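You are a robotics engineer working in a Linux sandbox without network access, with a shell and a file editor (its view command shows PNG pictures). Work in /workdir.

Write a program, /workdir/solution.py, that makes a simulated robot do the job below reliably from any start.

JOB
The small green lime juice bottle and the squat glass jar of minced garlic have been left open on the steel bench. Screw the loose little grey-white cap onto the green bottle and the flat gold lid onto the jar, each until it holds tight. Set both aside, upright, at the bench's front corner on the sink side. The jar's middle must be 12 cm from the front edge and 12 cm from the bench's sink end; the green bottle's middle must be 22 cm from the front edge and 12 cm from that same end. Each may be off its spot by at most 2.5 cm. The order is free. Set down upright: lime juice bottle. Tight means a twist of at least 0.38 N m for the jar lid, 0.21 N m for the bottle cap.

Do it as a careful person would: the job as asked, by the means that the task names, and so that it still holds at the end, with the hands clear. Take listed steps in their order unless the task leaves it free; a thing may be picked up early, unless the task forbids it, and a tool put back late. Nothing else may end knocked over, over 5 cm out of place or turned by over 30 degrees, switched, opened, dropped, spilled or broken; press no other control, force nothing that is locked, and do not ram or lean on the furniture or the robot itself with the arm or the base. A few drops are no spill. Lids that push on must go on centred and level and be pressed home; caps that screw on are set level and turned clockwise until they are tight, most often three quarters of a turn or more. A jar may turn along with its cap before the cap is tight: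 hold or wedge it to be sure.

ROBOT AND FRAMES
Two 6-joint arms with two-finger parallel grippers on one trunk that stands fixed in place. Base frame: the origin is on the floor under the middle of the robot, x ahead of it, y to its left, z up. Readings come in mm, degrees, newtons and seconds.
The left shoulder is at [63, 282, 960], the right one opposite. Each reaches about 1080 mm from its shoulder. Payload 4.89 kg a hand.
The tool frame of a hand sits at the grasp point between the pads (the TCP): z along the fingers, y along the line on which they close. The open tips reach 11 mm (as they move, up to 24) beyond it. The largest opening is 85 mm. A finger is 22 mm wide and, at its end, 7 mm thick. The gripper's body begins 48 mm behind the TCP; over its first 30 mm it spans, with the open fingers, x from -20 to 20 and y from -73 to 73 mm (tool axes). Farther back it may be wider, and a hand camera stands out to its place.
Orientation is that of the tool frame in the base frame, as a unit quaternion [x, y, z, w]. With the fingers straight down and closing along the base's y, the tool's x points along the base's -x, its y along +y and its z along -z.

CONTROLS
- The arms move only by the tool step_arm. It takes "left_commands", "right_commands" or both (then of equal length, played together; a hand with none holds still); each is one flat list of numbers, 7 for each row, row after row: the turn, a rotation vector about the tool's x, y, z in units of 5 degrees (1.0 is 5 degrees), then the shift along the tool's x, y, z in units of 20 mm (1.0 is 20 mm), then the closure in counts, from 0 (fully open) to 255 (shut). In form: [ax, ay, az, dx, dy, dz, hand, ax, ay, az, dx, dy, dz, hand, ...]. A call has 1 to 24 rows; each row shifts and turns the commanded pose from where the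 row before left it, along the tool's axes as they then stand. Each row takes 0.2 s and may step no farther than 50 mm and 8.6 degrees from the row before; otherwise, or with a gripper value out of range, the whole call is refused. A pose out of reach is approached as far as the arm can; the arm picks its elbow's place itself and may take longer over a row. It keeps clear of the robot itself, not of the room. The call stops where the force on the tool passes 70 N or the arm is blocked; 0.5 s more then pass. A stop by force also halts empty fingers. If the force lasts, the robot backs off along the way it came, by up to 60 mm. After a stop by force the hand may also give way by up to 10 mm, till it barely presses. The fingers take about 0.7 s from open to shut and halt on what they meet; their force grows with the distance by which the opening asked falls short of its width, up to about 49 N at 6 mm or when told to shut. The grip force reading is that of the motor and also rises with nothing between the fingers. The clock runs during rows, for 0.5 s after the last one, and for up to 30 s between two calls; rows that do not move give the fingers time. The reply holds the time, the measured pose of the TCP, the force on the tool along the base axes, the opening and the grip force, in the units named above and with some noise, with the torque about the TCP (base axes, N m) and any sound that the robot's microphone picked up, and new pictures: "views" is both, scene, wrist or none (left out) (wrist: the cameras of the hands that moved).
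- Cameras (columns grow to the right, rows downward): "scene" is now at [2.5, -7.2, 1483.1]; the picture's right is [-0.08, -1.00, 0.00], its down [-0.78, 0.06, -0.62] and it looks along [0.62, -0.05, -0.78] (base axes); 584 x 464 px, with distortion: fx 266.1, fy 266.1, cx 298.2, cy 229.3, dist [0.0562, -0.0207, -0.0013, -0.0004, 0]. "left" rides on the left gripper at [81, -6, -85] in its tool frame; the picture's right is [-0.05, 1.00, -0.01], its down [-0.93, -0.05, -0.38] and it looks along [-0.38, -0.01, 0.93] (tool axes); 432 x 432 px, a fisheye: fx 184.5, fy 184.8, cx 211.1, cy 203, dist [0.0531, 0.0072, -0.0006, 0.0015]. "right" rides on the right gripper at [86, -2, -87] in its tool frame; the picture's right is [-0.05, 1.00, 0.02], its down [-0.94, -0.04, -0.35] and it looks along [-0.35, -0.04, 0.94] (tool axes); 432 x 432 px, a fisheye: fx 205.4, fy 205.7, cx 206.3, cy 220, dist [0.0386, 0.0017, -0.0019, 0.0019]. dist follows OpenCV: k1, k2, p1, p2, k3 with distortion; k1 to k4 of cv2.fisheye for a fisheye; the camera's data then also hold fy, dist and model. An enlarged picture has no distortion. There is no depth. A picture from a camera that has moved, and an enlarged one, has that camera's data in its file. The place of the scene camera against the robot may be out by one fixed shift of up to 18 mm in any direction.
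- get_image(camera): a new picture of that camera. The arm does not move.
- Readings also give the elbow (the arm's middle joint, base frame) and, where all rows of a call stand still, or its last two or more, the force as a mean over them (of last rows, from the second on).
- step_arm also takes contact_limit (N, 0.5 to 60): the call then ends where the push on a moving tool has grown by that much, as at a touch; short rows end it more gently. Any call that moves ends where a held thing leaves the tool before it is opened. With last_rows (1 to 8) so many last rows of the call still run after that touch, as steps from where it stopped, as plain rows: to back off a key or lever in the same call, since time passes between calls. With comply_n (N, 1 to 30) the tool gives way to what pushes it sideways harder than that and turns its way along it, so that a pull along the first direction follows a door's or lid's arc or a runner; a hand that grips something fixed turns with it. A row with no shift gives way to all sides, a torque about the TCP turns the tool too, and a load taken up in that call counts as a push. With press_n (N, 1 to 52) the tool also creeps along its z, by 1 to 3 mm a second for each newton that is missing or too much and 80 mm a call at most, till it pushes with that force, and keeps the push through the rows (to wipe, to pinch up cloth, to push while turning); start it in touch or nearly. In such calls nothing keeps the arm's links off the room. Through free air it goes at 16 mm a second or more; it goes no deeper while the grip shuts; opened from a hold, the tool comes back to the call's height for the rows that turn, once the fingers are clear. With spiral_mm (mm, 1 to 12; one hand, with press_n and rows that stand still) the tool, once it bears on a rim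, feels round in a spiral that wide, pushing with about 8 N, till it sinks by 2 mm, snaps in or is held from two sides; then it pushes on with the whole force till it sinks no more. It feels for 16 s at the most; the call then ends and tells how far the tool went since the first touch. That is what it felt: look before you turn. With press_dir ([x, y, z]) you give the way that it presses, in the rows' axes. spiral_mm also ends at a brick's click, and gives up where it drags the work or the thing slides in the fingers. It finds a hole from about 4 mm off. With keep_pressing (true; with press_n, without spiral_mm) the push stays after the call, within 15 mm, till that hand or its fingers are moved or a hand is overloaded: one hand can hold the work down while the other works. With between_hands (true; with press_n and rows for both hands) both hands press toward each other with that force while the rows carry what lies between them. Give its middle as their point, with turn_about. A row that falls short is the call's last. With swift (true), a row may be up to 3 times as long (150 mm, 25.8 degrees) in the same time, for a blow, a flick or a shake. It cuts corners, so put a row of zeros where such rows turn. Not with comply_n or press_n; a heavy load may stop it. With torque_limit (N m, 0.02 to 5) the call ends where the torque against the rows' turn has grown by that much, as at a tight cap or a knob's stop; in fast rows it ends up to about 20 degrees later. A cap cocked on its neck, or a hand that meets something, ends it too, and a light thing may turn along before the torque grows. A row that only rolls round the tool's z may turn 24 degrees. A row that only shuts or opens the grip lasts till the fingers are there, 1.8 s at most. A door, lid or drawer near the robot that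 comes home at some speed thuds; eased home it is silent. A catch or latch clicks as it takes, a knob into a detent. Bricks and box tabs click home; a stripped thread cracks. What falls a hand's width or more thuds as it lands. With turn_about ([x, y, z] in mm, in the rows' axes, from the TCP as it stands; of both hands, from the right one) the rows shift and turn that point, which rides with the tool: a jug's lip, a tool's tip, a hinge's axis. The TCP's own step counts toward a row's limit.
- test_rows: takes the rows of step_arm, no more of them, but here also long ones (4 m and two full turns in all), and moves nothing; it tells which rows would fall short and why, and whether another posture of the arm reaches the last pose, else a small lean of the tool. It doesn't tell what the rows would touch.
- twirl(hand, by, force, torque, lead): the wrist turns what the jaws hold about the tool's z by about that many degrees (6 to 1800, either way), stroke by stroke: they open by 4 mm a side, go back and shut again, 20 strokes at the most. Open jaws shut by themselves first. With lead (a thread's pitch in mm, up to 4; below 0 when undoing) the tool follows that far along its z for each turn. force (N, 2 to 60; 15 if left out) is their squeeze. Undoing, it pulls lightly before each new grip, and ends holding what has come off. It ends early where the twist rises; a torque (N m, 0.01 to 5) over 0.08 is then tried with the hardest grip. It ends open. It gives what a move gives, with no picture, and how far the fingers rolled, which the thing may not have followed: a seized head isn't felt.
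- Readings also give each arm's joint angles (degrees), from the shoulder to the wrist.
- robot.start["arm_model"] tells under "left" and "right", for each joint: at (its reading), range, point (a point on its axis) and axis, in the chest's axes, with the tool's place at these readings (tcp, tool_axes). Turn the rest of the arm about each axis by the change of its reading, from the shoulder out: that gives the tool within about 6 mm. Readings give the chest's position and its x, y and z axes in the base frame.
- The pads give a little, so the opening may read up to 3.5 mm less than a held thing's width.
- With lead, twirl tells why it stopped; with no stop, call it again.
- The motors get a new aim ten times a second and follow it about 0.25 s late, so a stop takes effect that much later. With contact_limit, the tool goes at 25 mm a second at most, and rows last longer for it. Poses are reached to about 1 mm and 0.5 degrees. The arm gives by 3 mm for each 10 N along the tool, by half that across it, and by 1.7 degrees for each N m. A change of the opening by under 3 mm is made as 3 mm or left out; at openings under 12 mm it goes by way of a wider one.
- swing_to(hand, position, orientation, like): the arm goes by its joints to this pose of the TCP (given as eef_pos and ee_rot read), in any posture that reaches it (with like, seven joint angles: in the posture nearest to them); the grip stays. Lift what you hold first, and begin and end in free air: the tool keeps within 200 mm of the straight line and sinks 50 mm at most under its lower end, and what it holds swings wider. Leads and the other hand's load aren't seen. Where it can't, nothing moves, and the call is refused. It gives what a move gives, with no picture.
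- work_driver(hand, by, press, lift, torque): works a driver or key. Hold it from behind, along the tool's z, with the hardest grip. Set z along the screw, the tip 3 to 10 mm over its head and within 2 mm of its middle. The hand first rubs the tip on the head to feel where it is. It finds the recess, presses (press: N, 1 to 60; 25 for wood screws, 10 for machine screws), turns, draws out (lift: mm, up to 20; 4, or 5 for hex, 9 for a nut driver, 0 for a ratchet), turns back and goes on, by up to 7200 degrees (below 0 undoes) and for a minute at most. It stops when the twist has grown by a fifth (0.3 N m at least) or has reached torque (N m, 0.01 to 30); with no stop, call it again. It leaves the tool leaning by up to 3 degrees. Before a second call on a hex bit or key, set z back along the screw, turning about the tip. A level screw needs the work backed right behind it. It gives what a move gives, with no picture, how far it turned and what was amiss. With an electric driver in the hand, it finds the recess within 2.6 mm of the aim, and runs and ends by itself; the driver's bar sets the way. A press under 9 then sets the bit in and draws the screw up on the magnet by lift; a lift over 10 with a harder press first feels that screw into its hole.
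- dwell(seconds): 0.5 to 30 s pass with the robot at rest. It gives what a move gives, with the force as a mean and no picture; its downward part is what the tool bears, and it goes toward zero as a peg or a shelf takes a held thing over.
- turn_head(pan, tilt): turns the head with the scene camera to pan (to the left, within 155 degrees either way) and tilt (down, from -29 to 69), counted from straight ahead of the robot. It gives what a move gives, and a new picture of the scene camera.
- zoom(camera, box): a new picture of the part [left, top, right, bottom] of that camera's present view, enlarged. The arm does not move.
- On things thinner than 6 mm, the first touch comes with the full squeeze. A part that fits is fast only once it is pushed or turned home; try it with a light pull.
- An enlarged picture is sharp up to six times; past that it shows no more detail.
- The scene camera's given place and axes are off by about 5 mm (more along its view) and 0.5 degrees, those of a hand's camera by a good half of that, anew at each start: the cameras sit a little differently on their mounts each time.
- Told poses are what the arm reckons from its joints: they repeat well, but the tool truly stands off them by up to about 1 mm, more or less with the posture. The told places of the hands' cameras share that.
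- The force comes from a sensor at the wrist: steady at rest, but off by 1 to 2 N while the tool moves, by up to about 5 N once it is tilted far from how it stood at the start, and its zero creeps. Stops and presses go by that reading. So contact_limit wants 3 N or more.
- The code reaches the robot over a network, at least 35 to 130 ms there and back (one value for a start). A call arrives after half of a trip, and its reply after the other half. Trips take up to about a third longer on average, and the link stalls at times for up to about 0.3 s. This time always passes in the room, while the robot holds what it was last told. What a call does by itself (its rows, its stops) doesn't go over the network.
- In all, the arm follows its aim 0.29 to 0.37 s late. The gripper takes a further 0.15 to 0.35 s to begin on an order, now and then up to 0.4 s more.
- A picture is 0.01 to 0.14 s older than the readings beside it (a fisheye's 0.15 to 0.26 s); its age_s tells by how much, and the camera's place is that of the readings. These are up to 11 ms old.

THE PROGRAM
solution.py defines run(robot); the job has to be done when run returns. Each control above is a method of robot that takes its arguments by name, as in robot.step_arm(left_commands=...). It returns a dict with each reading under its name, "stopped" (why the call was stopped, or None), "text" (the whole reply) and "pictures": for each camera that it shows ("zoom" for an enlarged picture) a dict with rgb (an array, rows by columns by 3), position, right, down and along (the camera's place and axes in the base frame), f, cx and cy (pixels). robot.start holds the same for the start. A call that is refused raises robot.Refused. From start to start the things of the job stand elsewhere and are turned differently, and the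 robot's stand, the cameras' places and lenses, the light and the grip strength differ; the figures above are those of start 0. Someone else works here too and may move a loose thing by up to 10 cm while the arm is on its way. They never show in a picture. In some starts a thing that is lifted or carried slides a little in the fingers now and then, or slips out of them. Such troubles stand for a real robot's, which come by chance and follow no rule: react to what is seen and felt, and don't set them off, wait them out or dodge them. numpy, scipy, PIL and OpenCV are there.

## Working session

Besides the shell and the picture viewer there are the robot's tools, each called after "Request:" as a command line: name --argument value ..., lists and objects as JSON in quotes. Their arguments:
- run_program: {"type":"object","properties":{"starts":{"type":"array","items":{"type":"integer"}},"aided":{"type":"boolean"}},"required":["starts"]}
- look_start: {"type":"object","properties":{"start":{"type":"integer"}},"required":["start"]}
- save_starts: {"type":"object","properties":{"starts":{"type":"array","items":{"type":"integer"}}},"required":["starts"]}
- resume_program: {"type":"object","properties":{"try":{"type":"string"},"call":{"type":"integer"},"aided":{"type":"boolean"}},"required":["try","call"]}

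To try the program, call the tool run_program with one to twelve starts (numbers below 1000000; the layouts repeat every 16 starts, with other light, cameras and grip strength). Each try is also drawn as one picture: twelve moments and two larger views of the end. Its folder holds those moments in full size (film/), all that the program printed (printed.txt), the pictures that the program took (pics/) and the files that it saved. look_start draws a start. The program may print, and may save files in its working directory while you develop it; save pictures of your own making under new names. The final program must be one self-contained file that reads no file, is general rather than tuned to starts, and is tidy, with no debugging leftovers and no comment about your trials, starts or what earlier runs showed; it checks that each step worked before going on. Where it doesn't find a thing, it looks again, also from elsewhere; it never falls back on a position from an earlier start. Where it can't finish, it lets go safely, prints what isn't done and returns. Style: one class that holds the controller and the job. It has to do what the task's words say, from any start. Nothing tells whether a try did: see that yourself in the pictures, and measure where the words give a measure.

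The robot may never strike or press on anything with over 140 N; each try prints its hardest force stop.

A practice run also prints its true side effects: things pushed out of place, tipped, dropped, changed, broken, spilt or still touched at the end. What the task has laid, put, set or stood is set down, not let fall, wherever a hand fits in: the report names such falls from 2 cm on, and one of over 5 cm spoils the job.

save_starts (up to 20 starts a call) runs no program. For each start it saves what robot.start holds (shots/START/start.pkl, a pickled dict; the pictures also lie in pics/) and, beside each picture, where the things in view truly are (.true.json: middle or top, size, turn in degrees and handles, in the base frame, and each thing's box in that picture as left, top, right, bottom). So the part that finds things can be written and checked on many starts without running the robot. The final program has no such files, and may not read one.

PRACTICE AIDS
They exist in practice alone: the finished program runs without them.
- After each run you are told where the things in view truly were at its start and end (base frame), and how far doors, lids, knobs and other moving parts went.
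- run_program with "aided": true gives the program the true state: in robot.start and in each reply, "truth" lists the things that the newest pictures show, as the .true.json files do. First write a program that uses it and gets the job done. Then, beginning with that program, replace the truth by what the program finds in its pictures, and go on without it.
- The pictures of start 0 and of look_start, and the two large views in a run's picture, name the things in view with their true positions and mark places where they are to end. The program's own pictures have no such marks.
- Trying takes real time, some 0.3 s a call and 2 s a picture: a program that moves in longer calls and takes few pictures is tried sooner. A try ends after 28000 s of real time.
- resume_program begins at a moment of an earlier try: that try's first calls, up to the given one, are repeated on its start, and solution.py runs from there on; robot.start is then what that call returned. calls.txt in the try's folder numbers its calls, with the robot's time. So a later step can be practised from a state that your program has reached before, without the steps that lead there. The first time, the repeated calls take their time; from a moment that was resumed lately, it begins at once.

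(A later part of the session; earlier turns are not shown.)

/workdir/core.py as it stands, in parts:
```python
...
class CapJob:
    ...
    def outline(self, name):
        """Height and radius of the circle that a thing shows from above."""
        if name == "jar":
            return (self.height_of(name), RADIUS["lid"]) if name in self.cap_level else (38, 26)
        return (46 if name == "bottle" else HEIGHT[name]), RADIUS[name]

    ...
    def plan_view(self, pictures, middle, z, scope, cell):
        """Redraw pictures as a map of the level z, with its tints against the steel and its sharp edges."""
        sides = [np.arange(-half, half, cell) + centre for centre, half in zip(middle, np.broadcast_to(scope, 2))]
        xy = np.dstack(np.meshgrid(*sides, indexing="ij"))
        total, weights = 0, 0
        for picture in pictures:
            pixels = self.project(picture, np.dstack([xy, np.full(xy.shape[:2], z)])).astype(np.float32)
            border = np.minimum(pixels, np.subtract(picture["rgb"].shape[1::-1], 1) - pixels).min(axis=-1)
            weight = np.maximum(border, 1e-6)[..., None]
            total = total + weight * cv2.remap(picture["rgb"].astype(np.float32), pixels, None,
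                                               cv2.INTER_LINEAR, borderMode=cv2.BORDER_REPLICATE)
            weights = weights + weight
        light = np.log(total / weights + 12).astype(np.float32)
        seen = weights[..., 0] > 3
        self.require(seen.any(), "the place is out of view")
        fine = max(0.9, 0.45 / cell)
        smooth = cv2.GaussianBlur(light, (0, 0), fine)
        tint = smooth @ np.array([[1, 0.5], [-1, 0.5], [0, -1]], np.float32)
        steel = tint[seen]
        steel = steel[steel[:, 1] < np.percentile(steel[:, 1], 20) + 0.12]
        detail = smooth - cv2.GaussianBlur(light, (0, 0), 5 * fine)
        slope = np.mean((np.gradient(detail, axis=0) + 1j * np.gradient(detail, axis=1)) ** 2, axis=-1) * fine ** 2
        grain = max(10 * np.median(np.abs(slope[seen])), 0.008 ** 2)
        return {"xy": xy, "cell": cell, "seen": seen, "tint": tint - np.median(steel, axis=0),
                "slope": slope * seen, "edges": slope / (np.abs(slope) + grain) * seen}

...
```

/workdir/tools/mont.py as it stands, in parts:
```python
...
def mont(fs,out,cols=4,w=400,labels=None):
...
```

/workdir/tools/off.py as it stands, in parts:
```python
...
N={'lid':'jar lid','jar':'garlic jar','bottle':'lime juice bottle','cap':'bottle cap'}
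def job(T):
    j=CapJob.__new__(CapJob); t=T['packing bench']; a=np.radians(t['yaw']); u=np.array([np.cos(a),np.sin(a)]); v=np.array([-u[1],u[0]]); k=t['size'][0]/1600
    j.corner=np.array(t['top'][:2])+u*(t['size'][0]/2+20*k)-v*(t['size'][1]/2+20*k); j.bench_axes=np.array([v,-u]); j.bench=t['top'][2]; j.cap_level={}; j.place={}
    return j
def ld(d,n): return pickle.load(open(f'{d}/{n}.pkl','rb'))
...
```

```bash
cd /workdir; cat tools/off.py; cat /tmp/a.py; cat tools/mont.py; cat tools/vis.py; ls runs tools
```

```text
import sys,pickle,numpy as np,time,glob,json
sys.path.insert(0,'/workdir'); sys.path.insert(0,'/workdir/tools')
import core
from core import *
N={'lid':'jar lid','jar':'garlic jar','bottle':'lime juice bottle','cap':'bottle cap'}
def job(T):
    j=CapJob.__new__(CapJob); t=T['packing bench']; a=np.radians(t['yaw']); u=np.array([np.cos(a),np.sin(a)]); v=np.array([-u[1],u[0]]); k=t['size'][0]/1600
    j.corner=np.array(t['top'][:2])+u*(t['size'][0]/2+20*k)-v*(t['size'][1]/2+20*k); j.bench_axes=np.array([v,-u]); j.bench=t['top'][2]; j.cap_level={}; j.place={}
    return j
def ld(d,n): return pickle.load(open(f'{d}/{n}.pkl','rb'))
def two(j,c,rad=35):
    s,v=j.last; near=np.linalg.norm(v['xy']-c,axis=-1)<rad
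    return s[near].max(), (s[~near].max() if (~near).any() else 0)
import sys; sys.path.insert(0,'tools')
from off import *
np.set_printoptions(precision=0,suppress=True)
for s in range(11):
    d=f'runs/009_start{s}'; T=ld(d,'cap_c')['T']; j=job(T); tiles=[ld(d,f'tile{i}')['pic'] for i in range(3)]
    t=time.time(); c,ax=j.find_corner(tiles,(700,-100),(330,520)); c2,ax2=j.find_corner([ld(d,'corner')['pic']],j.corner+np.array([110,110])@j.bench_axes,250)
    line=f'{s} {c-j.corner} {c2-j.corner} {np.degrees(ax2[0,1]-j.bench_axes[0,1]):.1f} {time.time()-t:.1f}s\n'
    for k,n in N.items():
        c=np.array(T[n]['centre'][:2])
        f=j.detect(tiles,k,j.on_bench(200,60),(240,600),1.0,afar=True); line+=f'   {k:6s} %.2f/%.2f'%two(j,c,45)+f' {f and f[0]-c}'
        for x in 'ab':
            f=j.detect([ld(d,k+'_'+x)['pic']],k,c,120,.6); line+=f' |{x} %.2f/%.2f'%two(j,c)+f' {f and f[0]-c}'
        f=j.detect([ld(d,k+'_c')['pic']],k,c,12,.6,afar=True); line+=f' |c %.2f'%two(j,c)[0]+f' {f and f[0]-c}\n'
    print(line,end='')
import sys,pickle,numpy as np
from PIL import Image, ImageDraw
def load(f):
    if f.endswith('.pkl'):
        d=pickle.load(open(f,'rb')); return Image.fromarray(d['pic']['rgb'])
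    return Image.open(f).convert('RGB')
def mont(fs,out,cols=4,w=400,labels=None):
    ims=[load(f) if isinstance(f,str) else Image.fromarray(f) for f in fs]
    h=max(int(i.height*w/i.width) for i in ims)
    rows=(len(ims)+cols-1)//cols
    M=Image.new('RGB',(cols*w,rows*h))
    for k,i in enumerate(ims):
        i=i.resize((w,int(i.height*w/i.width)),Image.LANCZOS)
        t=labels[k] if labels else (fs[k].split('/')[-1] if isinstance(fs[k],str) else '')
        ImageDraw.Draw(i).text((2,2),t,fill=(255,255,0))
        M.paste(i,((k%cols)*w,(k//cols)*h))
    M.save(out)
if __name__=='__main__':
    mont(sys.argv[4:],sys.argv[1],int(sys.argv[2]),int(sys.argv[3]))
import sys,json,glob; sys.path.insert(0,'/workdir/tools')
from base import *
import cv2
from scipy.signal import fftconvolve
def plan(pics,c,z,half,res):
    hx,hy=np.broadcast_to(half,2)
    X,Y=np.meshgrid(c[0]+np.arange(-hx,hx,res),c[1]+np.arange(-hy,hy,res),indexing='ij')
    acc=0;W=0
    for pic in pics:
        uv=project(pic,np.column_stack([X.ravel(),Y.ravel(),np.full(X.size,z)])).astype(np.float32).reshape(*X.shape,2)
        h,w=pic['rgb'].shape[:2]
        wt=np.clip(np.minimum(uv,[w-1,h-1]-uv).min(-1),0,None)+1e-6
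        acc=acc+cv2.remap(pic['rgb'].astype(np.float32),uv[...,0],uv[...,1],cv2.INTER_LINEAR,borderMode=cv2.BORDER_REPLICATE)*wt[...,None]; W=W+wt
    return dict(L=np.log(acc/W[...,None]+12).astype(np.float32),seen=W>2,xy=np.dstack([X,Y]),res=res)
runs:
002_start0
003_start0
004_start0
005_start0
006_start0
007_start0
008_start0
009_start0
009_start1
009_start10
009_start11
009_start2
009_start3
009_start4
009_start5
009_start6
009_start7
009_start8
009_start9

tools:
base.py
c1.py
e1.py
e2.py
e3.py
e4.py
e5.py
mont.py
off.py
ov.py
vis.py
```

```bash
cd /workdir && sed -n 300,612p core.py
```

```text
        self.move(hand, [*place, self.bench + self.height_of(name) + 42])
        self.confirm(hand, name)
        ground = self.bench
        if name in CAP_OF:
            self.require(not self.lower(hand, ground + level, pace=5), f"the fingers met the {name}'s top")
        else:
            ground = self.feel_height(hand, ground + 10)
            self.require(abs(ground - self.bench) < 4, f"the fingers met something beside the {name}")
            self.rise(hand, level - self.tip_length(opening))
        self.close_on(hand, part)
        hang = self.pose(hand)[0][2] - ground
        self.load[hand] = name, hang, self.place[name]
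        return hang

    def carry(self, hand, spot, turn):
        """Lift the load clear of flat things and take it round the tall ones to above the spot."""
        name = self.load[hand][0]
        self.rise(hand, LIFT)
        position = self.aim[hand][0]
        for point in self.route(name, position[:2], spot):
            self.move(hand, [*point, position[2]], turn, pace=22)

    def put_down(self, hand):
        name, hang, _ = self.load[hand]
        self.require(self.lower(hand, self.bench + hang - 8), f"the {name} did not meet the bench")
        self.place[name] = self.pose(hand)[0][:2]
        self.let_go(hand)

    def let_go(self, hand):
        self.load.pop(hand, None)
        self.set_jaws(hand, min(OPEN, self.width(hand) + 18))
        self.rise_clear(hand)

    def clear_hands(self):
        """Set down whatever is carried, let go of everything and draw both hands back."""
        for hand in HANDS:
            if hand in self.load and self.width(hand) > 8:
                name, hang, origin = self.load[hand]
                position = self.pose(hand)[0]
                if self.room_at(position[:2], name) < 72:
                    self.rise(hand, 16)
                    for point in self.route(name, position[:2], origin):
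                        self.move(hand, [*point, position[2] + 16], pace=22)
                self.put_down(hand)
            self.load.pop(hand, None)
            if self.jaws[hand] == SHUT and not (self.holder and self.holder[0] == hand):
                self.let_go(hand)
        if self.holder:
            self.end_hold()
        for hand in HANDS:
            self.park(hand)

    # ------------------------------------------------------------------ room on the bench

    def on_bench(self, depth, y):
        """The place at this depth behind the front edge and at this y."""
        start = self.corner + depth * self.bench_axes[0]
        return start + self.bench_axes[1] * (y - start[1]) / self.bench_axes[1][1]

    def depth_of(self, place):
        return (place - self.corner) @ self.bench_axes[0]

    def height_of(self, name):
        extra = HEIGHT[CAP_OF[name]] - SINK[name] - 2 if name in self.cap_level else 0
        return HEIGHT[name] + extra

    def room_at(self, spot, but):
        return min((np.linalg.norm(spot - place) for name, place in self.place.items() if name != but), default=1e3)

    def crowding(self, name, spot, turn):
        """How far the other things reach into the room that a hand at this spot needs."""
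        total = 0
        for other, place in self.place.items():
            if other != name:
                span = 78 if other == "bottle" else RADIUS[name] + (35 if other == "jar" else 22)
                gap = np.maximum(np.abs((place - spot) @ turn[:2, :2]) - (20, span), 0)
                total += max(0, RADIUS[other] + 12 - np.linalg.norm(gap))
        return total

    def grip_turn(self, hand, name, z):
        """The hand's turn that leaves its fingers most room. It leans only to reach a far thing."""
        place = self.place[name]
        ahead = self.azimuth(hand, place)
        choices = []
        for yaw in range(-90, 91, 10):
            upright = self.downward(ahead + yaw)
            across, along = np.abs((self.clutter[name] - place) @ upright[:2, :2]).T
            cost = self.crowding(name, place, upright) + 0.01 * abs(yaw)
            cost += 0.1 * np.sum((across < 16) & (along < RADIUS[name] + 22))
            cost += 0.005 * np.sum((across < 25) & (along < 80))
            for lean in range(0, 41, 5):
                turn = upright @ Rotation.from_euler("y", -lean, degrees=True).as_matrix()
                if self.in_reach(hand, [*place, z + 60], turn):
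                    choices.append((cost + 0.2 * lean, turn))
                    break
        self.require(choices, f"the {name} is out of reach")
        return min(choices, key=lambda choice: choice[0])[1]

    def free_side(self, hand, vessel):
        """The yaw at which a low hand has most room while its camera is over the vessel."""
        place, cap = self.place[vessel], CAP_OF[vessel]
        start = self.pose(hand)[0][:2]

        def cost(yaw):
            turn = self.downward(yaw)
            spot = place - self.camera_offset(hand, vessel, turn)
            near = np.linalg.norm(self.clutter[vessel] - spot, axis=1) < 55
            beyond = not self.in_reach(hand, [*spot, self.bench + HEIGHT[vessel] + 45], turn)
            exposed = max(0, abs(self.depth_of(spot) - 160) - 60)
            return (5 * self.crowding(cap, spot, turn) + 0.02 * near.sum() + 0.5 * exposed
                    + 0.1 * np.linalg.norm(spot - start) + 1e3 * beyond)

        return min(self.azimuth(hand, place) + np.arange(-135, 136, 15), key=cost)

    def route(self, name, start, end):
        """Way points from start to end that give the other things a berth."""
        share = np.linspace(0, 1, 30)[:, None]

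        def cost(via):
            path = np.vstack([start + share * (via - start), via + share * (end - via)])
            total = np.linalg.norm(via - start) + np.linalg.norm(end - via)
            for other, place in self.place.items():
                if other != name:
                    gaps = np.linalg.norm(path - place, axis=1)
                    total += 50 * max(0, min(BERTH[other], gaps[0], gaps[-1]) - 2 - gaps.min())
            return total

        ys = np.arange(min(start[1], end[1]) - 120, max(start[1], end[1]) + 121, 30)
        via = min((self.on_bench(depth, y) for depth in range(50, 261, 30) for y in ys), key=cost)
        return [via, end] if cost(via) < cost(end) - 1 else [end]

    # ------------------------------------------------------------------ looking

    def scene_tiles(self):
        """Enlarged pictures of the bench from the head."""
        scene = self.call("turn_head", pan=0, tilt=45)["pictures"]["scene"]
        middles = self.project(scene, np.array([[700, y, self.bench] for y in (390, 0, -390)]))
        return [self.zoom("scene", scene, middle, (75, 60)) for middle in middles]

    def survey(self, tiles=None):
        """Find roughly where the things are."""
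        tiles = tiles or self.scene_tiles()
        self.place = {}
        for name in self.loose_things():
            found = self.detect(tiles, name, self.on_bench(200, 60), (240, 600), 1.0, afar=True)
            if found is not None:
                self.place[name] = found[0] + self.scene_error

    def loose_things(self):
        return [*CAP_OF, *(cap for vessel, cap in CAP_OF.items() if vessel not in self.cap_level)]

    def whereabouts(self, name):
        """Where a thing was last seen. One that the head did not see is sought with the hands' cameras."""
        for y in (0, -160, -320, 160, 320, 480):
            for depth in (90, 250):
                if name in self.place:
                    return self.place[name]
                spot = self.on_bench(depth, y)
                self.glance(self.nearer_hand(spot), name, spot, 110)
        self.require(name in self.place, f"the {name} was not found")
        return self.place[name]

    def glance(self, hand, name, spot, scope):
        """Look down on a spot for a thing, and note it and what lies round it. Tell if it was seen."""
        self.park(OTHER[hand])
        ahead = self.azimuth(hand, spot)
        side = 90 if self.wrap(self.yaw_of(self.aim[hand][1]) - ahead) > 0 else -90
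        self.camera_over(hand, spot, self.bench + TRAVEL, ahead + side, name)
        picture = self.snap(hand, [*spot, self.bench], 22 if scope < 60 else 28)
        found = self.detect([picture], name, spot, scope, 0.6)
        if found is None:
            return False
        error = self.pose(hand)[1][:2, :2] @ self.error_for(hand, name)
        view = self.plan_view([picture], found[0], self.bench + 5, 130, 1.0)
        points = view["xy"][self.cluttered(view)]
        apart = np.linalg.norm(points - found[0], axis=1) > 1.25 * RADIUS[name] + 3
        self.clutter[name] = points[apart & (self.depth_of(points) > 12)] + error
        self.place[name] = found[0] + error
        return True

    def sight(self, hand, name):
        """Find a thing to about a millimetre, from straight above."""
        for _ in range(3):
            spot = self.whereabouts(name)
            if not self.glance(hand, name, spot, 50) and not self.glance(hand, name, spot, 120):
                del self.place[name]
            elif np.linalg.norm(self.place[name] - spot) < 10:
                if not any(key[0] == hand for key in self.camera_error):
                    self.pinpoint(hand, name)
                return self.place[name]
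        raise RuntimeError(f"the {name} could not be located")

    def pinpoint(self, hand, name):
        """Measure a thing with the hand turned both ways; that cancels the camera's error and reveals it."""
        spot = self.place[name]
        ahead = self.azimuth(hand, spot)
        side = 90 if self.wrap(self.yaw_of(self.aim[hand][1]) - ahead) > 0 else -90
        seen = []
        for yaw in (ahead + side, ahead - side):
            self.camera_over(hand, spot, self.bench + TRAVEL, yaw, name)
            seen.append(self.measure(hand, name, spot))
            self.require(seen[-1] is not None, f"the {name} is no longer where it was")
        error = (seen[0] - seen[1]) / 2 @ self.pose(hand)[1][:2, :2]
        if any(key[0] == hand for key in self.camera_error) and np.linalg.norm(error - self.error_for(hand, name)) > 2:
            self.camera_error = {key: value for key, value in self.camera_error.items() if key[0] != hand}
            raise RuntimeError(f"the views of the {name} disagree")
        self.camera_error[hand, name] = error
        self.place[name] = (seen[0] + seen[1]) / 2

    def measure(self, hand, name, spot):
        """The exact middle of the thing under the camera, as that camera has it."""
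        z = self.bench + self.outline(name)[0]
        lens = self.pose(hand)[0][2] - self.mount[hand]["position"][2]
        picture = self.snap(hand, [*spot, z], max(10, np.degrees(np.arctan2(RADIUS[name] + 16, lens - z))))
        found = self.detect([picture], name, spot, 18, 0.4)
        return None if found is None else self.refine(picture, *found, z)[:2]

    def confirm(self, hand, name):
        """Check at the last moment that the thing still stands under the hand."""
        place = self.place[name]
        picture = self.snap(hand, [*place, self.bench + self.outline(name)[0]], 24)
        self.require(self.detect([picture], name, place, 12, 0.6, afar=True) is not None,
                     f"the {name} is no longer where it was")

    def cap_in_hand(self, hand, cap, hang):
        """The middle and radius of the held cap's top, in the tool's frame."""
        position, turn = self.pose(hand)
        top = position + turn[:, 2] * (hang - HEIGHT[cap])
        picture = dict(self.snap(hand, top, 10 + 0.45 * RADIUS[cap]))
        picture.update({key: self.mount[hand][key] for key in ("position", "right", "down", "along")})
        view = self.plan_view([picture], (0, 0), hang - HEIGHT[cap], RADIUS[cap] + 18, 0.3)
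        score, radius = self.rings(view, 0.85 * RADIUS[cap], 1.15 * RADIUS[cap])
        score[np.linalg.norm(view["xy"], axis=-1) > 11] = 0
        best = np.unravel_index(score.argmax(), score.shape)
        return self.refine(picture, view["xy"][best], radius[best], hang - HEIGHT[cap])

    def error_for(self, hand, name):
        """What to add, in the tool's x and y, to a place that this hand's camera gives."""
        known = [error for key, error in self.camera_error.items() if key[0] == hand]
        return self.camera_error.get((hand, name), np.mean(known, axis=0) if known else np.zeros(2))

    def camera_offset(self, hand, name, turn):
        return turn[:2, :2] @ (self.mount[hand]["position"][:2] + self.error_for(hand, name))

    def camera_over(self, hand, spot, z, yaw, name=None):
        turn = self.downward(yaw)
        self.move(hand, self.within_reach(hand, [*(spot - self.camera_offset(hand, name, turn)), z], turn), turn)

    def camera_on_tool(self, hand):
        position, turn = self.pose(hand)
        camera = dict(self.robot.start["pictures"][hand])
        camera["position"] = camera["position"] - position
        camera.update({key: camera[key] @ turn for key in ("position", "right", "down", "along")})
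        return camera

    def snap(self, hand, point, angle):
        """An enlarged picture from a hand's camera, to this angle round a point."""
        position, turn = self.pose(hand)
        camera = self.mount[hand]
        middle = self.project(camera, (np.array(point) - position) @ turn)
        return self.zoom(hand, camera, middle, np.radians(angle) * camera["f"])

    def zoom(self, name, camera, middle, half):
        size = camera["rgb"].shape[1::-1]
        box = np.r_[np.clip(middle - half, 0, size), np.clip(middle + half, 0, size)]
        return self.call("zoom", camera=name, box=[int(value) for value in box])["pictures"]["zoom"]

    # ------------------------------------------------------------------ pictures

    def outline(self, name):
        """Height and radius of the circle that a thing shows from above."""
        if name == "jar":
            return (self.height_of(name), RADIUS["lid"]) if name in self.cap_level else (38, 26)
        return (46 if name == "bottle" else HEIGHT[name]), RADIUS[name]

    def detect(self, pictures, name, spot, scope, cell, afar=False):
        """Seek a standing thing within the scope round a spot. Return its middle and radius, or None."""
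        level, size = self.outline(name)
        view = self.plan_view(pictures, spot, self.bench + level, np.add(scope, size + 25), cell)
        red, yellow = np.moveaxis(view["tint"], -1, 0)
        ring, radius = self.rings(view, 0.84 * size, 1.17 * size)
        busy = self.disc_mean(view, np.abs(view["edges"]), 0.72 * size)
        if name == "bottle":
            lime = (yellow > 0.2) & (red < -0.15 * yellow) & (red > -0.8 * yellow)
            colour = self.disc_mean(view, lime, size)
            score = colour - self.disc_mean(view, lime, 1.9 * size, 1.3 * size)
            score = score if afar else ring * (score > 0.45)
        elif name == "cap":
            grey = self.disc_mean(view, np.hypot(red, yellow) < 0.12, size)
            score = (ring - busy) * (grey > 0.8)
        else:
            gold = self.disc_mean(view, (yellow > 0.12) & (red > -0.1 * yellow) & (red < 0.7 * yellow), 0.8 * size)
            mouth = self.disc_mean(view, np.abs(view["edges"]), 0.88 * size, 0.7 * size)
            if name == "jar" and name not in self.cap_level:
                score = (0.3 + ring) * np.minimum(gold / 0.55, 1) * np.clip(mouth / 0.25 - 0.2, 0, 1)
            else:
                score = (ring - mouth) * (gold > 0.8)
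        inside = np.all(np.abs(view["xy"] - spot) <= scope, axis=-1) & view["seen"]
        inside &= np.all((view["xy"] - self.corner) @ self.bench_axes.T > -15, axis=-1)
        score = np.where(inside, score, 0)
        best = np.unravel_index(score.argmax(), score.shape)
        self.last = score, view
        return (view["xy"][best], radius[best]) if score[best] > 0.35 else None

    def refine(self, picture, middle, radius, z):
        """Shift a circle until the edges near it are most nearly concentric. Return x, y and radius."""
        view = self.plan_view([picture], middle, z, radius + 10, 0.2)
        radii = np.arange(radius - 3, radius + 3, 0.15)
        spokes = np.exp(1j * np.linspace(0, 2 * np.pi, 180, endpoint=False))
        circles = radii[:, None] * spokes

        def profile(centre):
            x, y = (centre - view["xy"][0, 0])[:, None, None] + np.array([circles.real, circles.imag])
```

```bash
cd /workdir && cat tools/base.py; cat solution.py | tail -60
```

```text
import numpy as np, pickle
from scipy.spatial.transform import Rotation as Rot
def down(yaw=0.):
    return Rot.from_euler('z',yaw,degrees=True).as_matrix()@np.diag([-1.,1,-1])
def side(head,tilt):
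    h,t=np.radians([head,tilt])
    z=np.array([np.cos(h)*np.cos(t),np.sin(h)*np.cos(t),-np.sin(t)])
    x=np.array([np.cos(h)*np.sin(t),np.sin(h)*np.sin(t),np.cos(t)])
    return np.column_stack([x,np.cross(z,x),z])
class B:
    def __init__(s,robot):
        s.r=robot; s.s=dict(robot.start); s.g={'left':0,'right':0}; s.T={}; s.note(robot.start); s.n=0
    def note(s,rep):
        s.s.update(rep)
        tr=rep.get('truth')
        if tr:
            if isinstance(tr,dict): tr=tr.get('things',[])
            for t in tr: s.T[t['name']]=t
        return rep
    def pose(s,h):
        return np.array(s.s[h+'_eef_pos'],float),Rot.from_quat(s.s[h+'_ee_rot']).as_matrix()
    def rows(s,h,p,R=None,step=40,ang=8,frm=None):
        p0,R0=frm or s.pose(h)
        R=R0 if R is None else R
        rv=Rot.from_matrix(R0.T@R).as_rotvec()
        d=np.array(p,float)-p0
        n=max(1,int(np.ceil(max(np.linalg.norm(d)/step,np.degrees(np.linalg.norm(rv))/ang))))
        out=[]
        for i in range(n):
            Ri=R0@Rot.from_rotvec(rv*i/n).as_matrix()
            out.append([*(np.degrees(rv)/n/5),*(Ri.T@d/n/20),s.g[h]])
        return out
    def play(s,h,rows,**k):
        for i in range(0,len(rows),24):
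            rep=s.note(s.r.step_arm(**{h+'_commands':[float(v) for r in rows[i:i+24] for v in r]},**k))
            if rep['stopped']: print('STOP',h,rep['stopped'][:70]); break
        return rep
    def move(s,h,p,R=None,step=40,ang=8,**k):
        return s.play(h,s.rows(h,p,R,step,ang),**k)
    def grip(s,h,c,**k):
        s.g[h]=c
        return s.play(h,[[0]*6+[c]],**k)
    def keep(s,name,pic):
        pickle.dump(dict(pic=pic,T=dict(s.T),st={k:v for k,v in s.s.items() if k!='pictures'}),open(name+'.pkl','wb'))
    def show(s,h,tag=''):
        print(tag,h,'t',s.s['t'],'p',s.s[h+'_eef_pos'],'F',s.s[h+'_wrist_force'],'M',s.s[h+'_ft_torque'],'w',s.s[h+'_grip_width'],'gf',s.s[h+'_grip_force'],'q',s.s[h+'_joint angles'])
def project(pic,P):
    P=np.atleast_2d(np.array(P,float))-pic['position']
    x,y,z=P@pic['right'],P@pic['down'],P@pic['along']
    k=pic.get('dist'); m=pic.get('model')
    if m=='fisheye':
        r=np.hypot(x,y)+1e-9; th=np.arctan2(r,z); td=th*(1+k[0]*th**2+k[1]*th**4+k[2]*th**6+k[3]*th**8)
        a,b=x/r*td,y/r*td
    else:
        a,b=x/z,y/z
        if k is not None and len(k):
            r2=a*a+b*b; g=1+k[0]*r2+k[1]*r2**2+k[4]*r2**3
            a,b=a*g+2*k[2]*a*b+k[3]*(r2+2*a*a),b*g+k[2]*(r2+2*b*b)+2*k[3]*a*b
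    return np.column_stack([pic['f']*a+pic['cx'],pic.get('fy',pic['f'])*b+pic['cy']])
def cnt(w): return float(np.clip((85.2-w)*3,0,255))
def zoomat(b,cam,P,half,name):
    robot=b.r
    pic=b.note(robot.get_image(camera=cam))['pictures'][cam] if cam!='scene' or not hasattr(b,'sc') else b.sc
    if cam=='scene': b.sc=pic
    u,v=project(pic,P)[0]
    rep=b.note(robot.zoom(camera=cam,box=[int(u-half),int(v-half),int(u+half),int(v+half)]))
    b.keep(name,rep['pictures']['zoom'])
def tr(b,*ns):
    for n in ns:
        t=b.T[n]; print('   T',n,t['centre'],t['yaw'],t['tilt'],t['foot_top_z'])
def extra(rep):
    print('   ..',[l for l in rep['text'].split('\n') if not l.startswith(('left_','right_','chest','head','t:','truth'))])
def bench(b):
    t=b.T['packing bench']; a=np.radians(t['yaw']); u=np.array([np.cos(a),np.sin(a)]); v=np.array([-u[1],u[0]])
    k=t['size'][0]/1600
    corner=np.array(t['top'][:2])+u*(t['size'][0]/2+20*k)-v*(t['size'][1]/2+20*k)
    return corner,-u,v,t['top'][2]
        a,b=x/r*td,y/r*td
    else:
        a,b=x/z,y/z
        if k is not None and len(k):
            r2=a*a+b*b; g=1+k[0]*r2+k[1]*r2**2+k[4]*r2**3
            a,b=a*g+2*k[2]*a*b+k[3]*(r2+2*a*a),b*g+k[2]*(r2+2*b*b)+2*k[3]*a*b
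    return np.column_stack([pic['f']*a+pic['cx'],pic.get('fy',pic['f'])*b+pic['cy']])
def cnt(w): return float(np.clip((85.2-w)*3,0,255))
def zoomat(b,cam,P,half,name):
    robot=b.r
    pic=b.note(robot.get_image(camera=cam))['pictures'][cam] if cam!='scene' or not hasattr(b,'sc') else b.sc
    if cam=='scene': b.sc=pic
    u,v=project(pic,P)[0]
    rep=b.note(robot.zoom(camera=cam,box=[int(u-half),int(v-half),int(u+half),int(v+half)]))
    b.keep(name,rep['pictures']['zoom'])
def tr(b,*ns):
    for n in ns:
        t=b.T[n]; print('   T',n,t['centre'],t['yaw'],t['tilt'],t['foot_top_z'])
def extra(rep):
    print('   ..',[l for l in rep['text'].split('\n') if not l.startswith(('left_','right_','chest','head','t:','truth'))])
def bench(b):
    t=b.T['packing bench']; a=np.radians(t['yaw']); u=np.array([np.cos(a),np.sin(a)]); v=np.array([-u[1],u[0]])
    k=t['size'][0]/1600
    corner=np.array(t['top'][:2])+u*(t['size'][0]/2+20*k)-v*(t['size'][1]/2+20*k)
    return corner,-u,v,t['top'][2]
def run(robot):
    b=B(robot); rng=np.random.default_rng()
    mount={}
    for h in ['left','right']:
        p,R=b.pose(h); pic=robot.start['pictures'][h]
        mount[h]=dict(pic,position=R.T@(pic['position']-p),**{k:R.T@pic[k] for k in ['right','down','along']})
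    def hzoom(h,P,half,name):
        p,R=b.pose(h); u,v=project(mount[h],R.T@(np.array(P)-p))[0]; r=np.radians(half)*mount[h]['f']
        rep=b.note(robot.zoom(camera=h,box=[int(max(0,u-r)),int(max(0,v-r)),int(min(432,u+r)),int(min(432,v+r))]))
        b.keep(name,rep['pictures']['zoom'])
    def over(h,xy,z,yaw):
        R=down(yaw); p=np.array([*xy,0])-R@mount[h]['position']; p[2]=z
        b.move(h,p,R); 
        if np.linalg.norm(b.pose(h)[0]-p)>3: print('short',h,p,b.pose(h)[0])
    b.move('left',[560,330,1240],down()); b.move('right',[560,-330,1240],down())
    sc=b.note(robot.turn_head(pan=0,tilt=45))['pictures']['scene']; b.keep('scene',sc)
    for i,y in enumerate([390,0,-390]):
        u,v=project(sc,[680,y,900])[0]
        b.keep(f'tile{i}',b.note(robot.zoom(camera='scene',box=[int(u-75),int(v-60),int(u+75),int(v+60)]))['pictures']['zoom'])
    corner,al,inw,z0=bench(b)
    over('right',corner+inw*110+al*110,z0+260,0); hzoom('right',[*(corner+inw*110+al*110),z0],32,'corner')
    b.keep('cornerfull',b.note(robot.get_image(camera='right'))['pictures']['right'])
    over('right',corner+inw*70+al*450,z0+160,0); hzoom('right',[*(corner+inw*70+al*450),z0],32,'edge')
    for n,k in [('jar lid','lid'),('garlic jar','jar'),('lime juice bottle','bottle'),('bottle cap','cap')]:
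        c=np.array(b.T[n]['centre'][:2])
        h='right' if k in('lid','jar') and np.linalg.norm(c-[60,-420])<820 else 'left'
        if h=='left': b.move('right',[560,-330,1240],down())
        d=c-[60,420 if h=='left' else -420]; az=np.degrees(np.arctan2(d[1],d[0]))
        e=c+rng.uniform(-20,20,2)
        over(h,e,z0+160,az-90); hzoom(h,[*e,z0],24,k+'_a')
        c=np.array(b.T[n]['centre'][:2])
        over(h,c,z0+160,az); over(h,c,z0+160,az+90); hzoom(h,[*c,z0],24,k+'_b')
        c=np.array(b.T[n]['centre'][:2])
        b.move(h,[*c,z0+160],down(az)); b.move(h,[*c,z0+120],down(az)); hzoom(h,[*c,b.T[n]['foot_top_z'][1]],20,k+'_c')
        b.move(h,[*c,z0+160],down(az))
```

```bash
cd /workdir && python3 tools/mont.py /tmp/m.png 4 400 $(for s in 0 1 2 3 4 5 6 7 8 9 10; do echo runs/009_start$s/corner.pkl; done)
```

```text
(no output)
```

View /tmp/m.png

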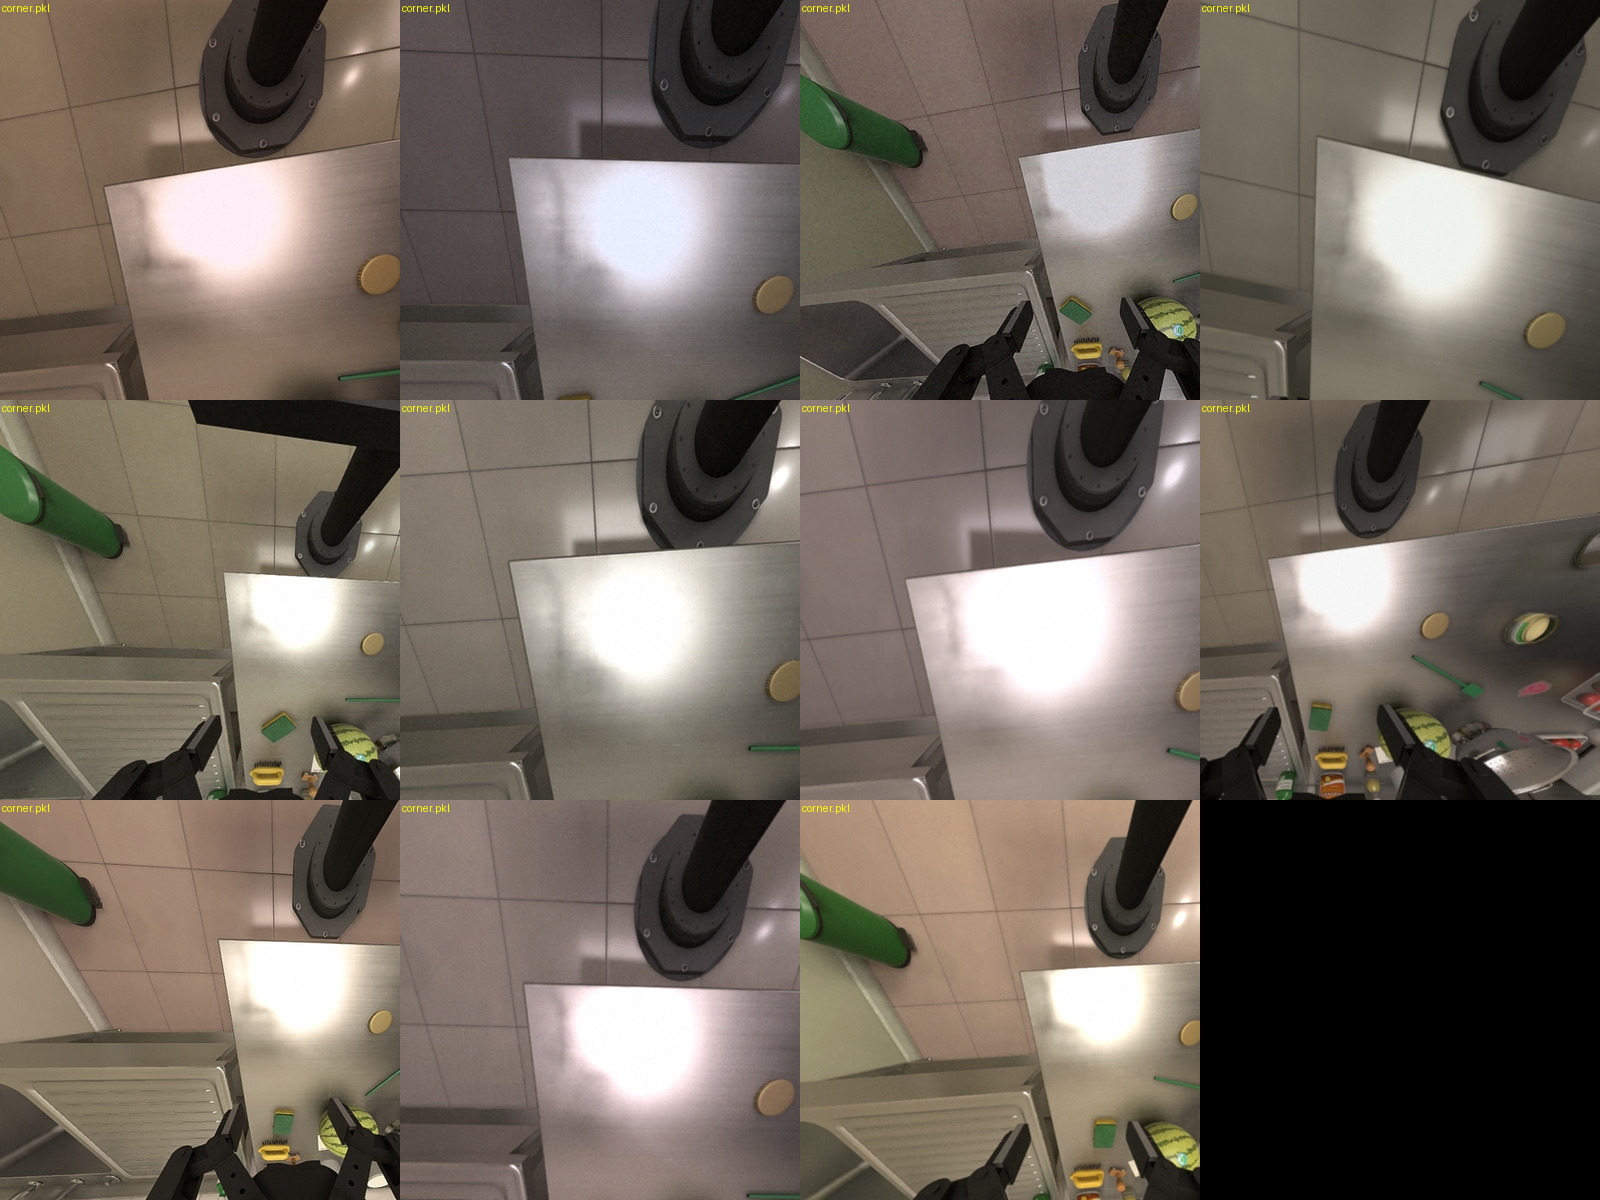

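```bash
cd /workdir && cat > /tmp/b.py <<'E'
import sys; sys.path.insert(0,'tools')
from off import *
from mont import mont
ims=[]
for s in [1,2,5,7]:
    d=f'runs/009_start{s}'; T=ld(d,'cap_c')['T']; j=job(T); tiles=[ld(d,f'tile{i}')['pic'] for i in range(3)]
    v=j.plan_view(tiles,(700,-100),j.bench,(330,520),1.0)
    ims.append(np.repeat((np.abs(v['edges'])*255).astype(np.uint8)[::-1,::-1,None],3,2))
mont(ims,'/tmp/m.png',2,900)
ims=[]
for s in [1,2,5,7]:
    d=f'runs/009_start{s}'; T=ld(d,'cap_c')['T']; j=job(T)
    for k in ['lid','jar','cap','bottle']:
        c=np.array(T[N[k]]['centre'][:2])
        v=j.plan_view([ld(d,k+'_a')['pic']],c,j.bench+j.outline(k)[0],70,.6)
        ims.append(np.repeat((np.abs(v['edges'])*255).astype(np.uint8)[::-1,::-1,None],3,2))
mont(ims,'/tmp/m2.png',8,200)
E
python3 /tmp/b.py
```

```text
(no output)
```

View /tmp/m.png

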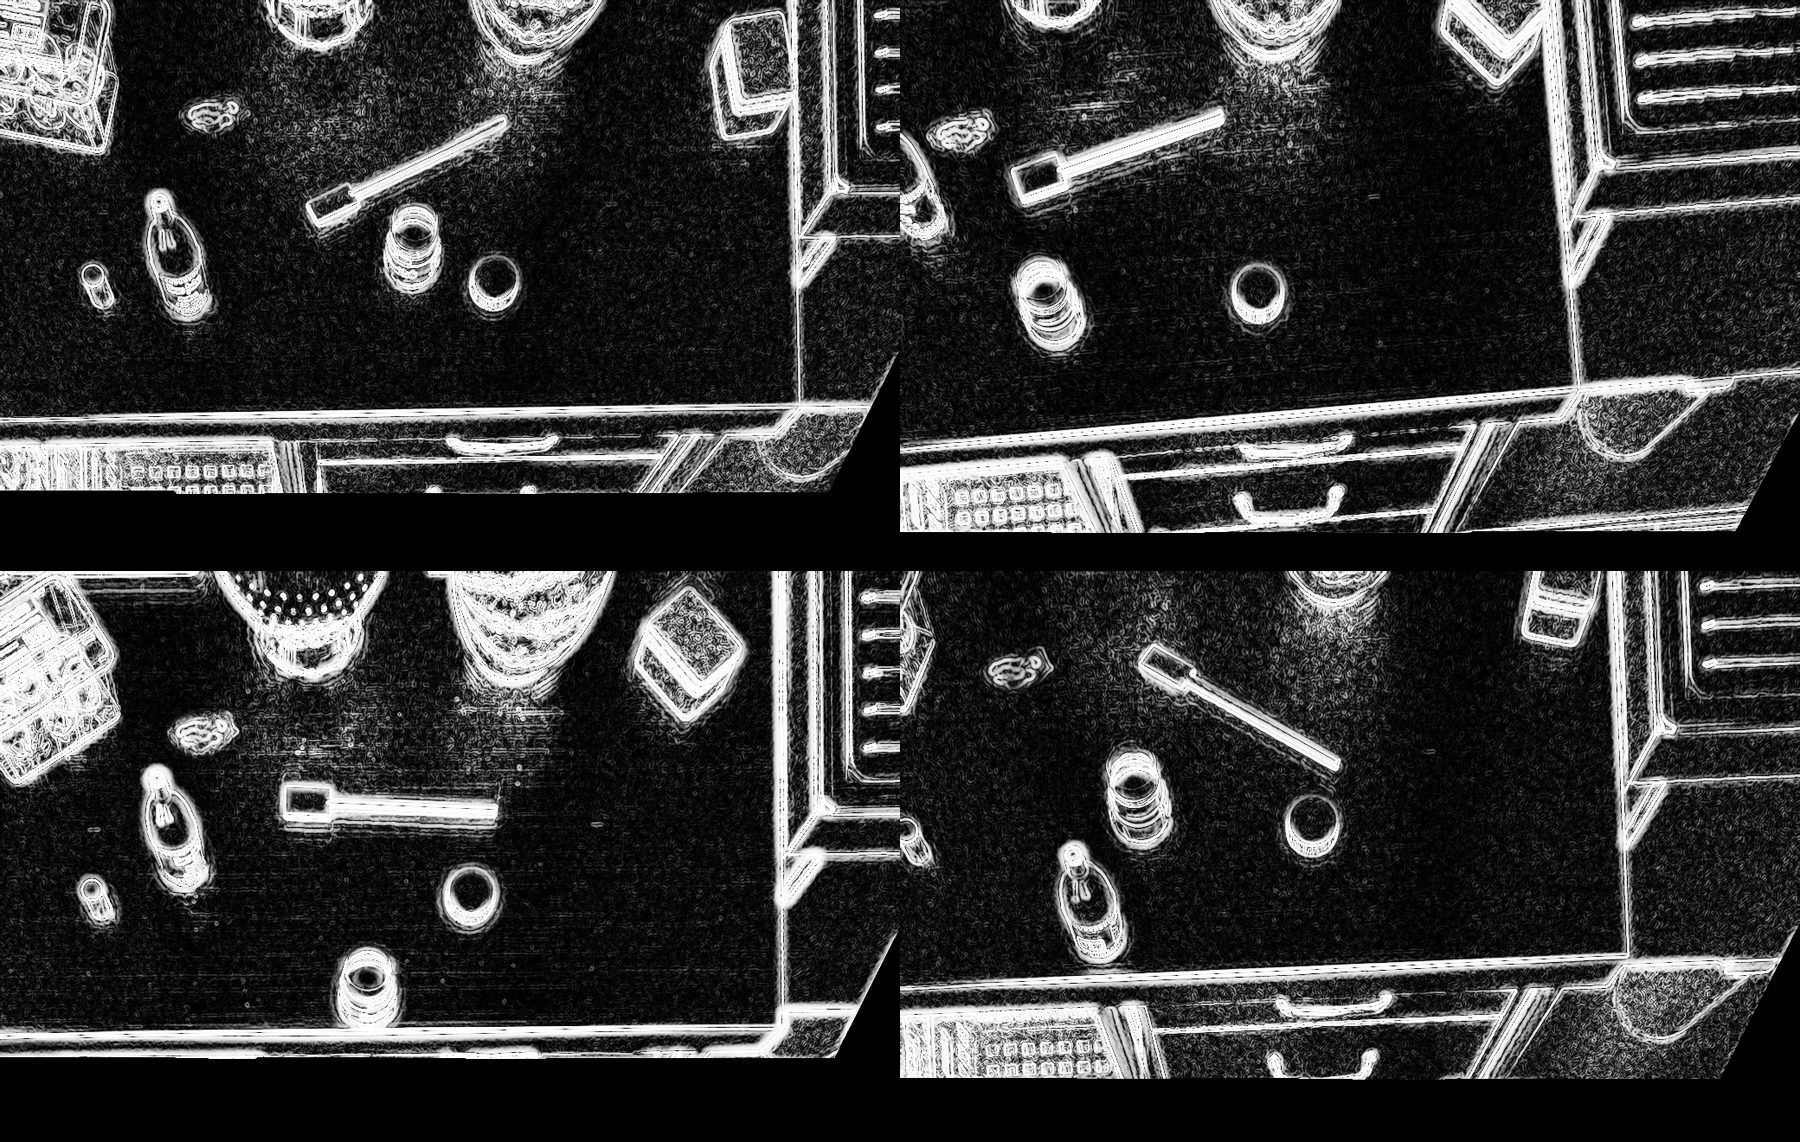

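View /tmp/m2.png

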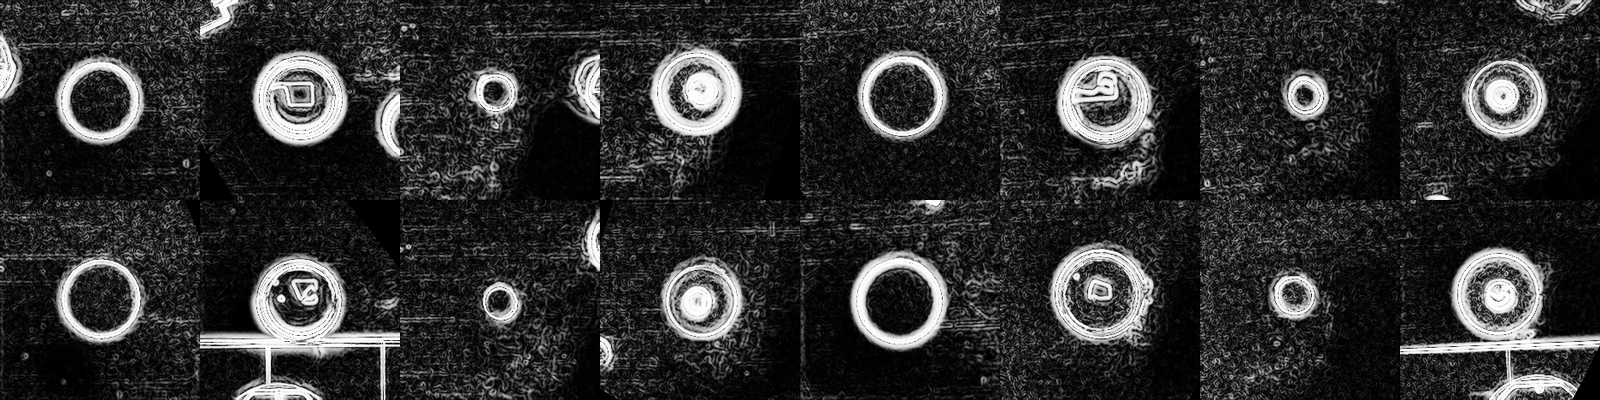

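```bash
cd /workdir && python3 - <<'E'
s=open('core.py').read()
s=s.replace("""        slope = np.mean((np.gradient(detail, axis=0) + 1j * np.gradient(detail, axis=1)) ** 2, axis=-1) * fine ** 2
""","""        coarse, sharp = (np.gradient(layer, axis=0) + 1j * np.gradient(layer, axis=1) for layer in (smooth, detail))
        slope = np.mean(coarse * sharp * ((coarse * sharp.conj()).real > 0), axis=-1) * fine ** 2
""")
open('core.py','w').write(s)
E
python3 /tmp/b.py
```

```text
(no output)
```

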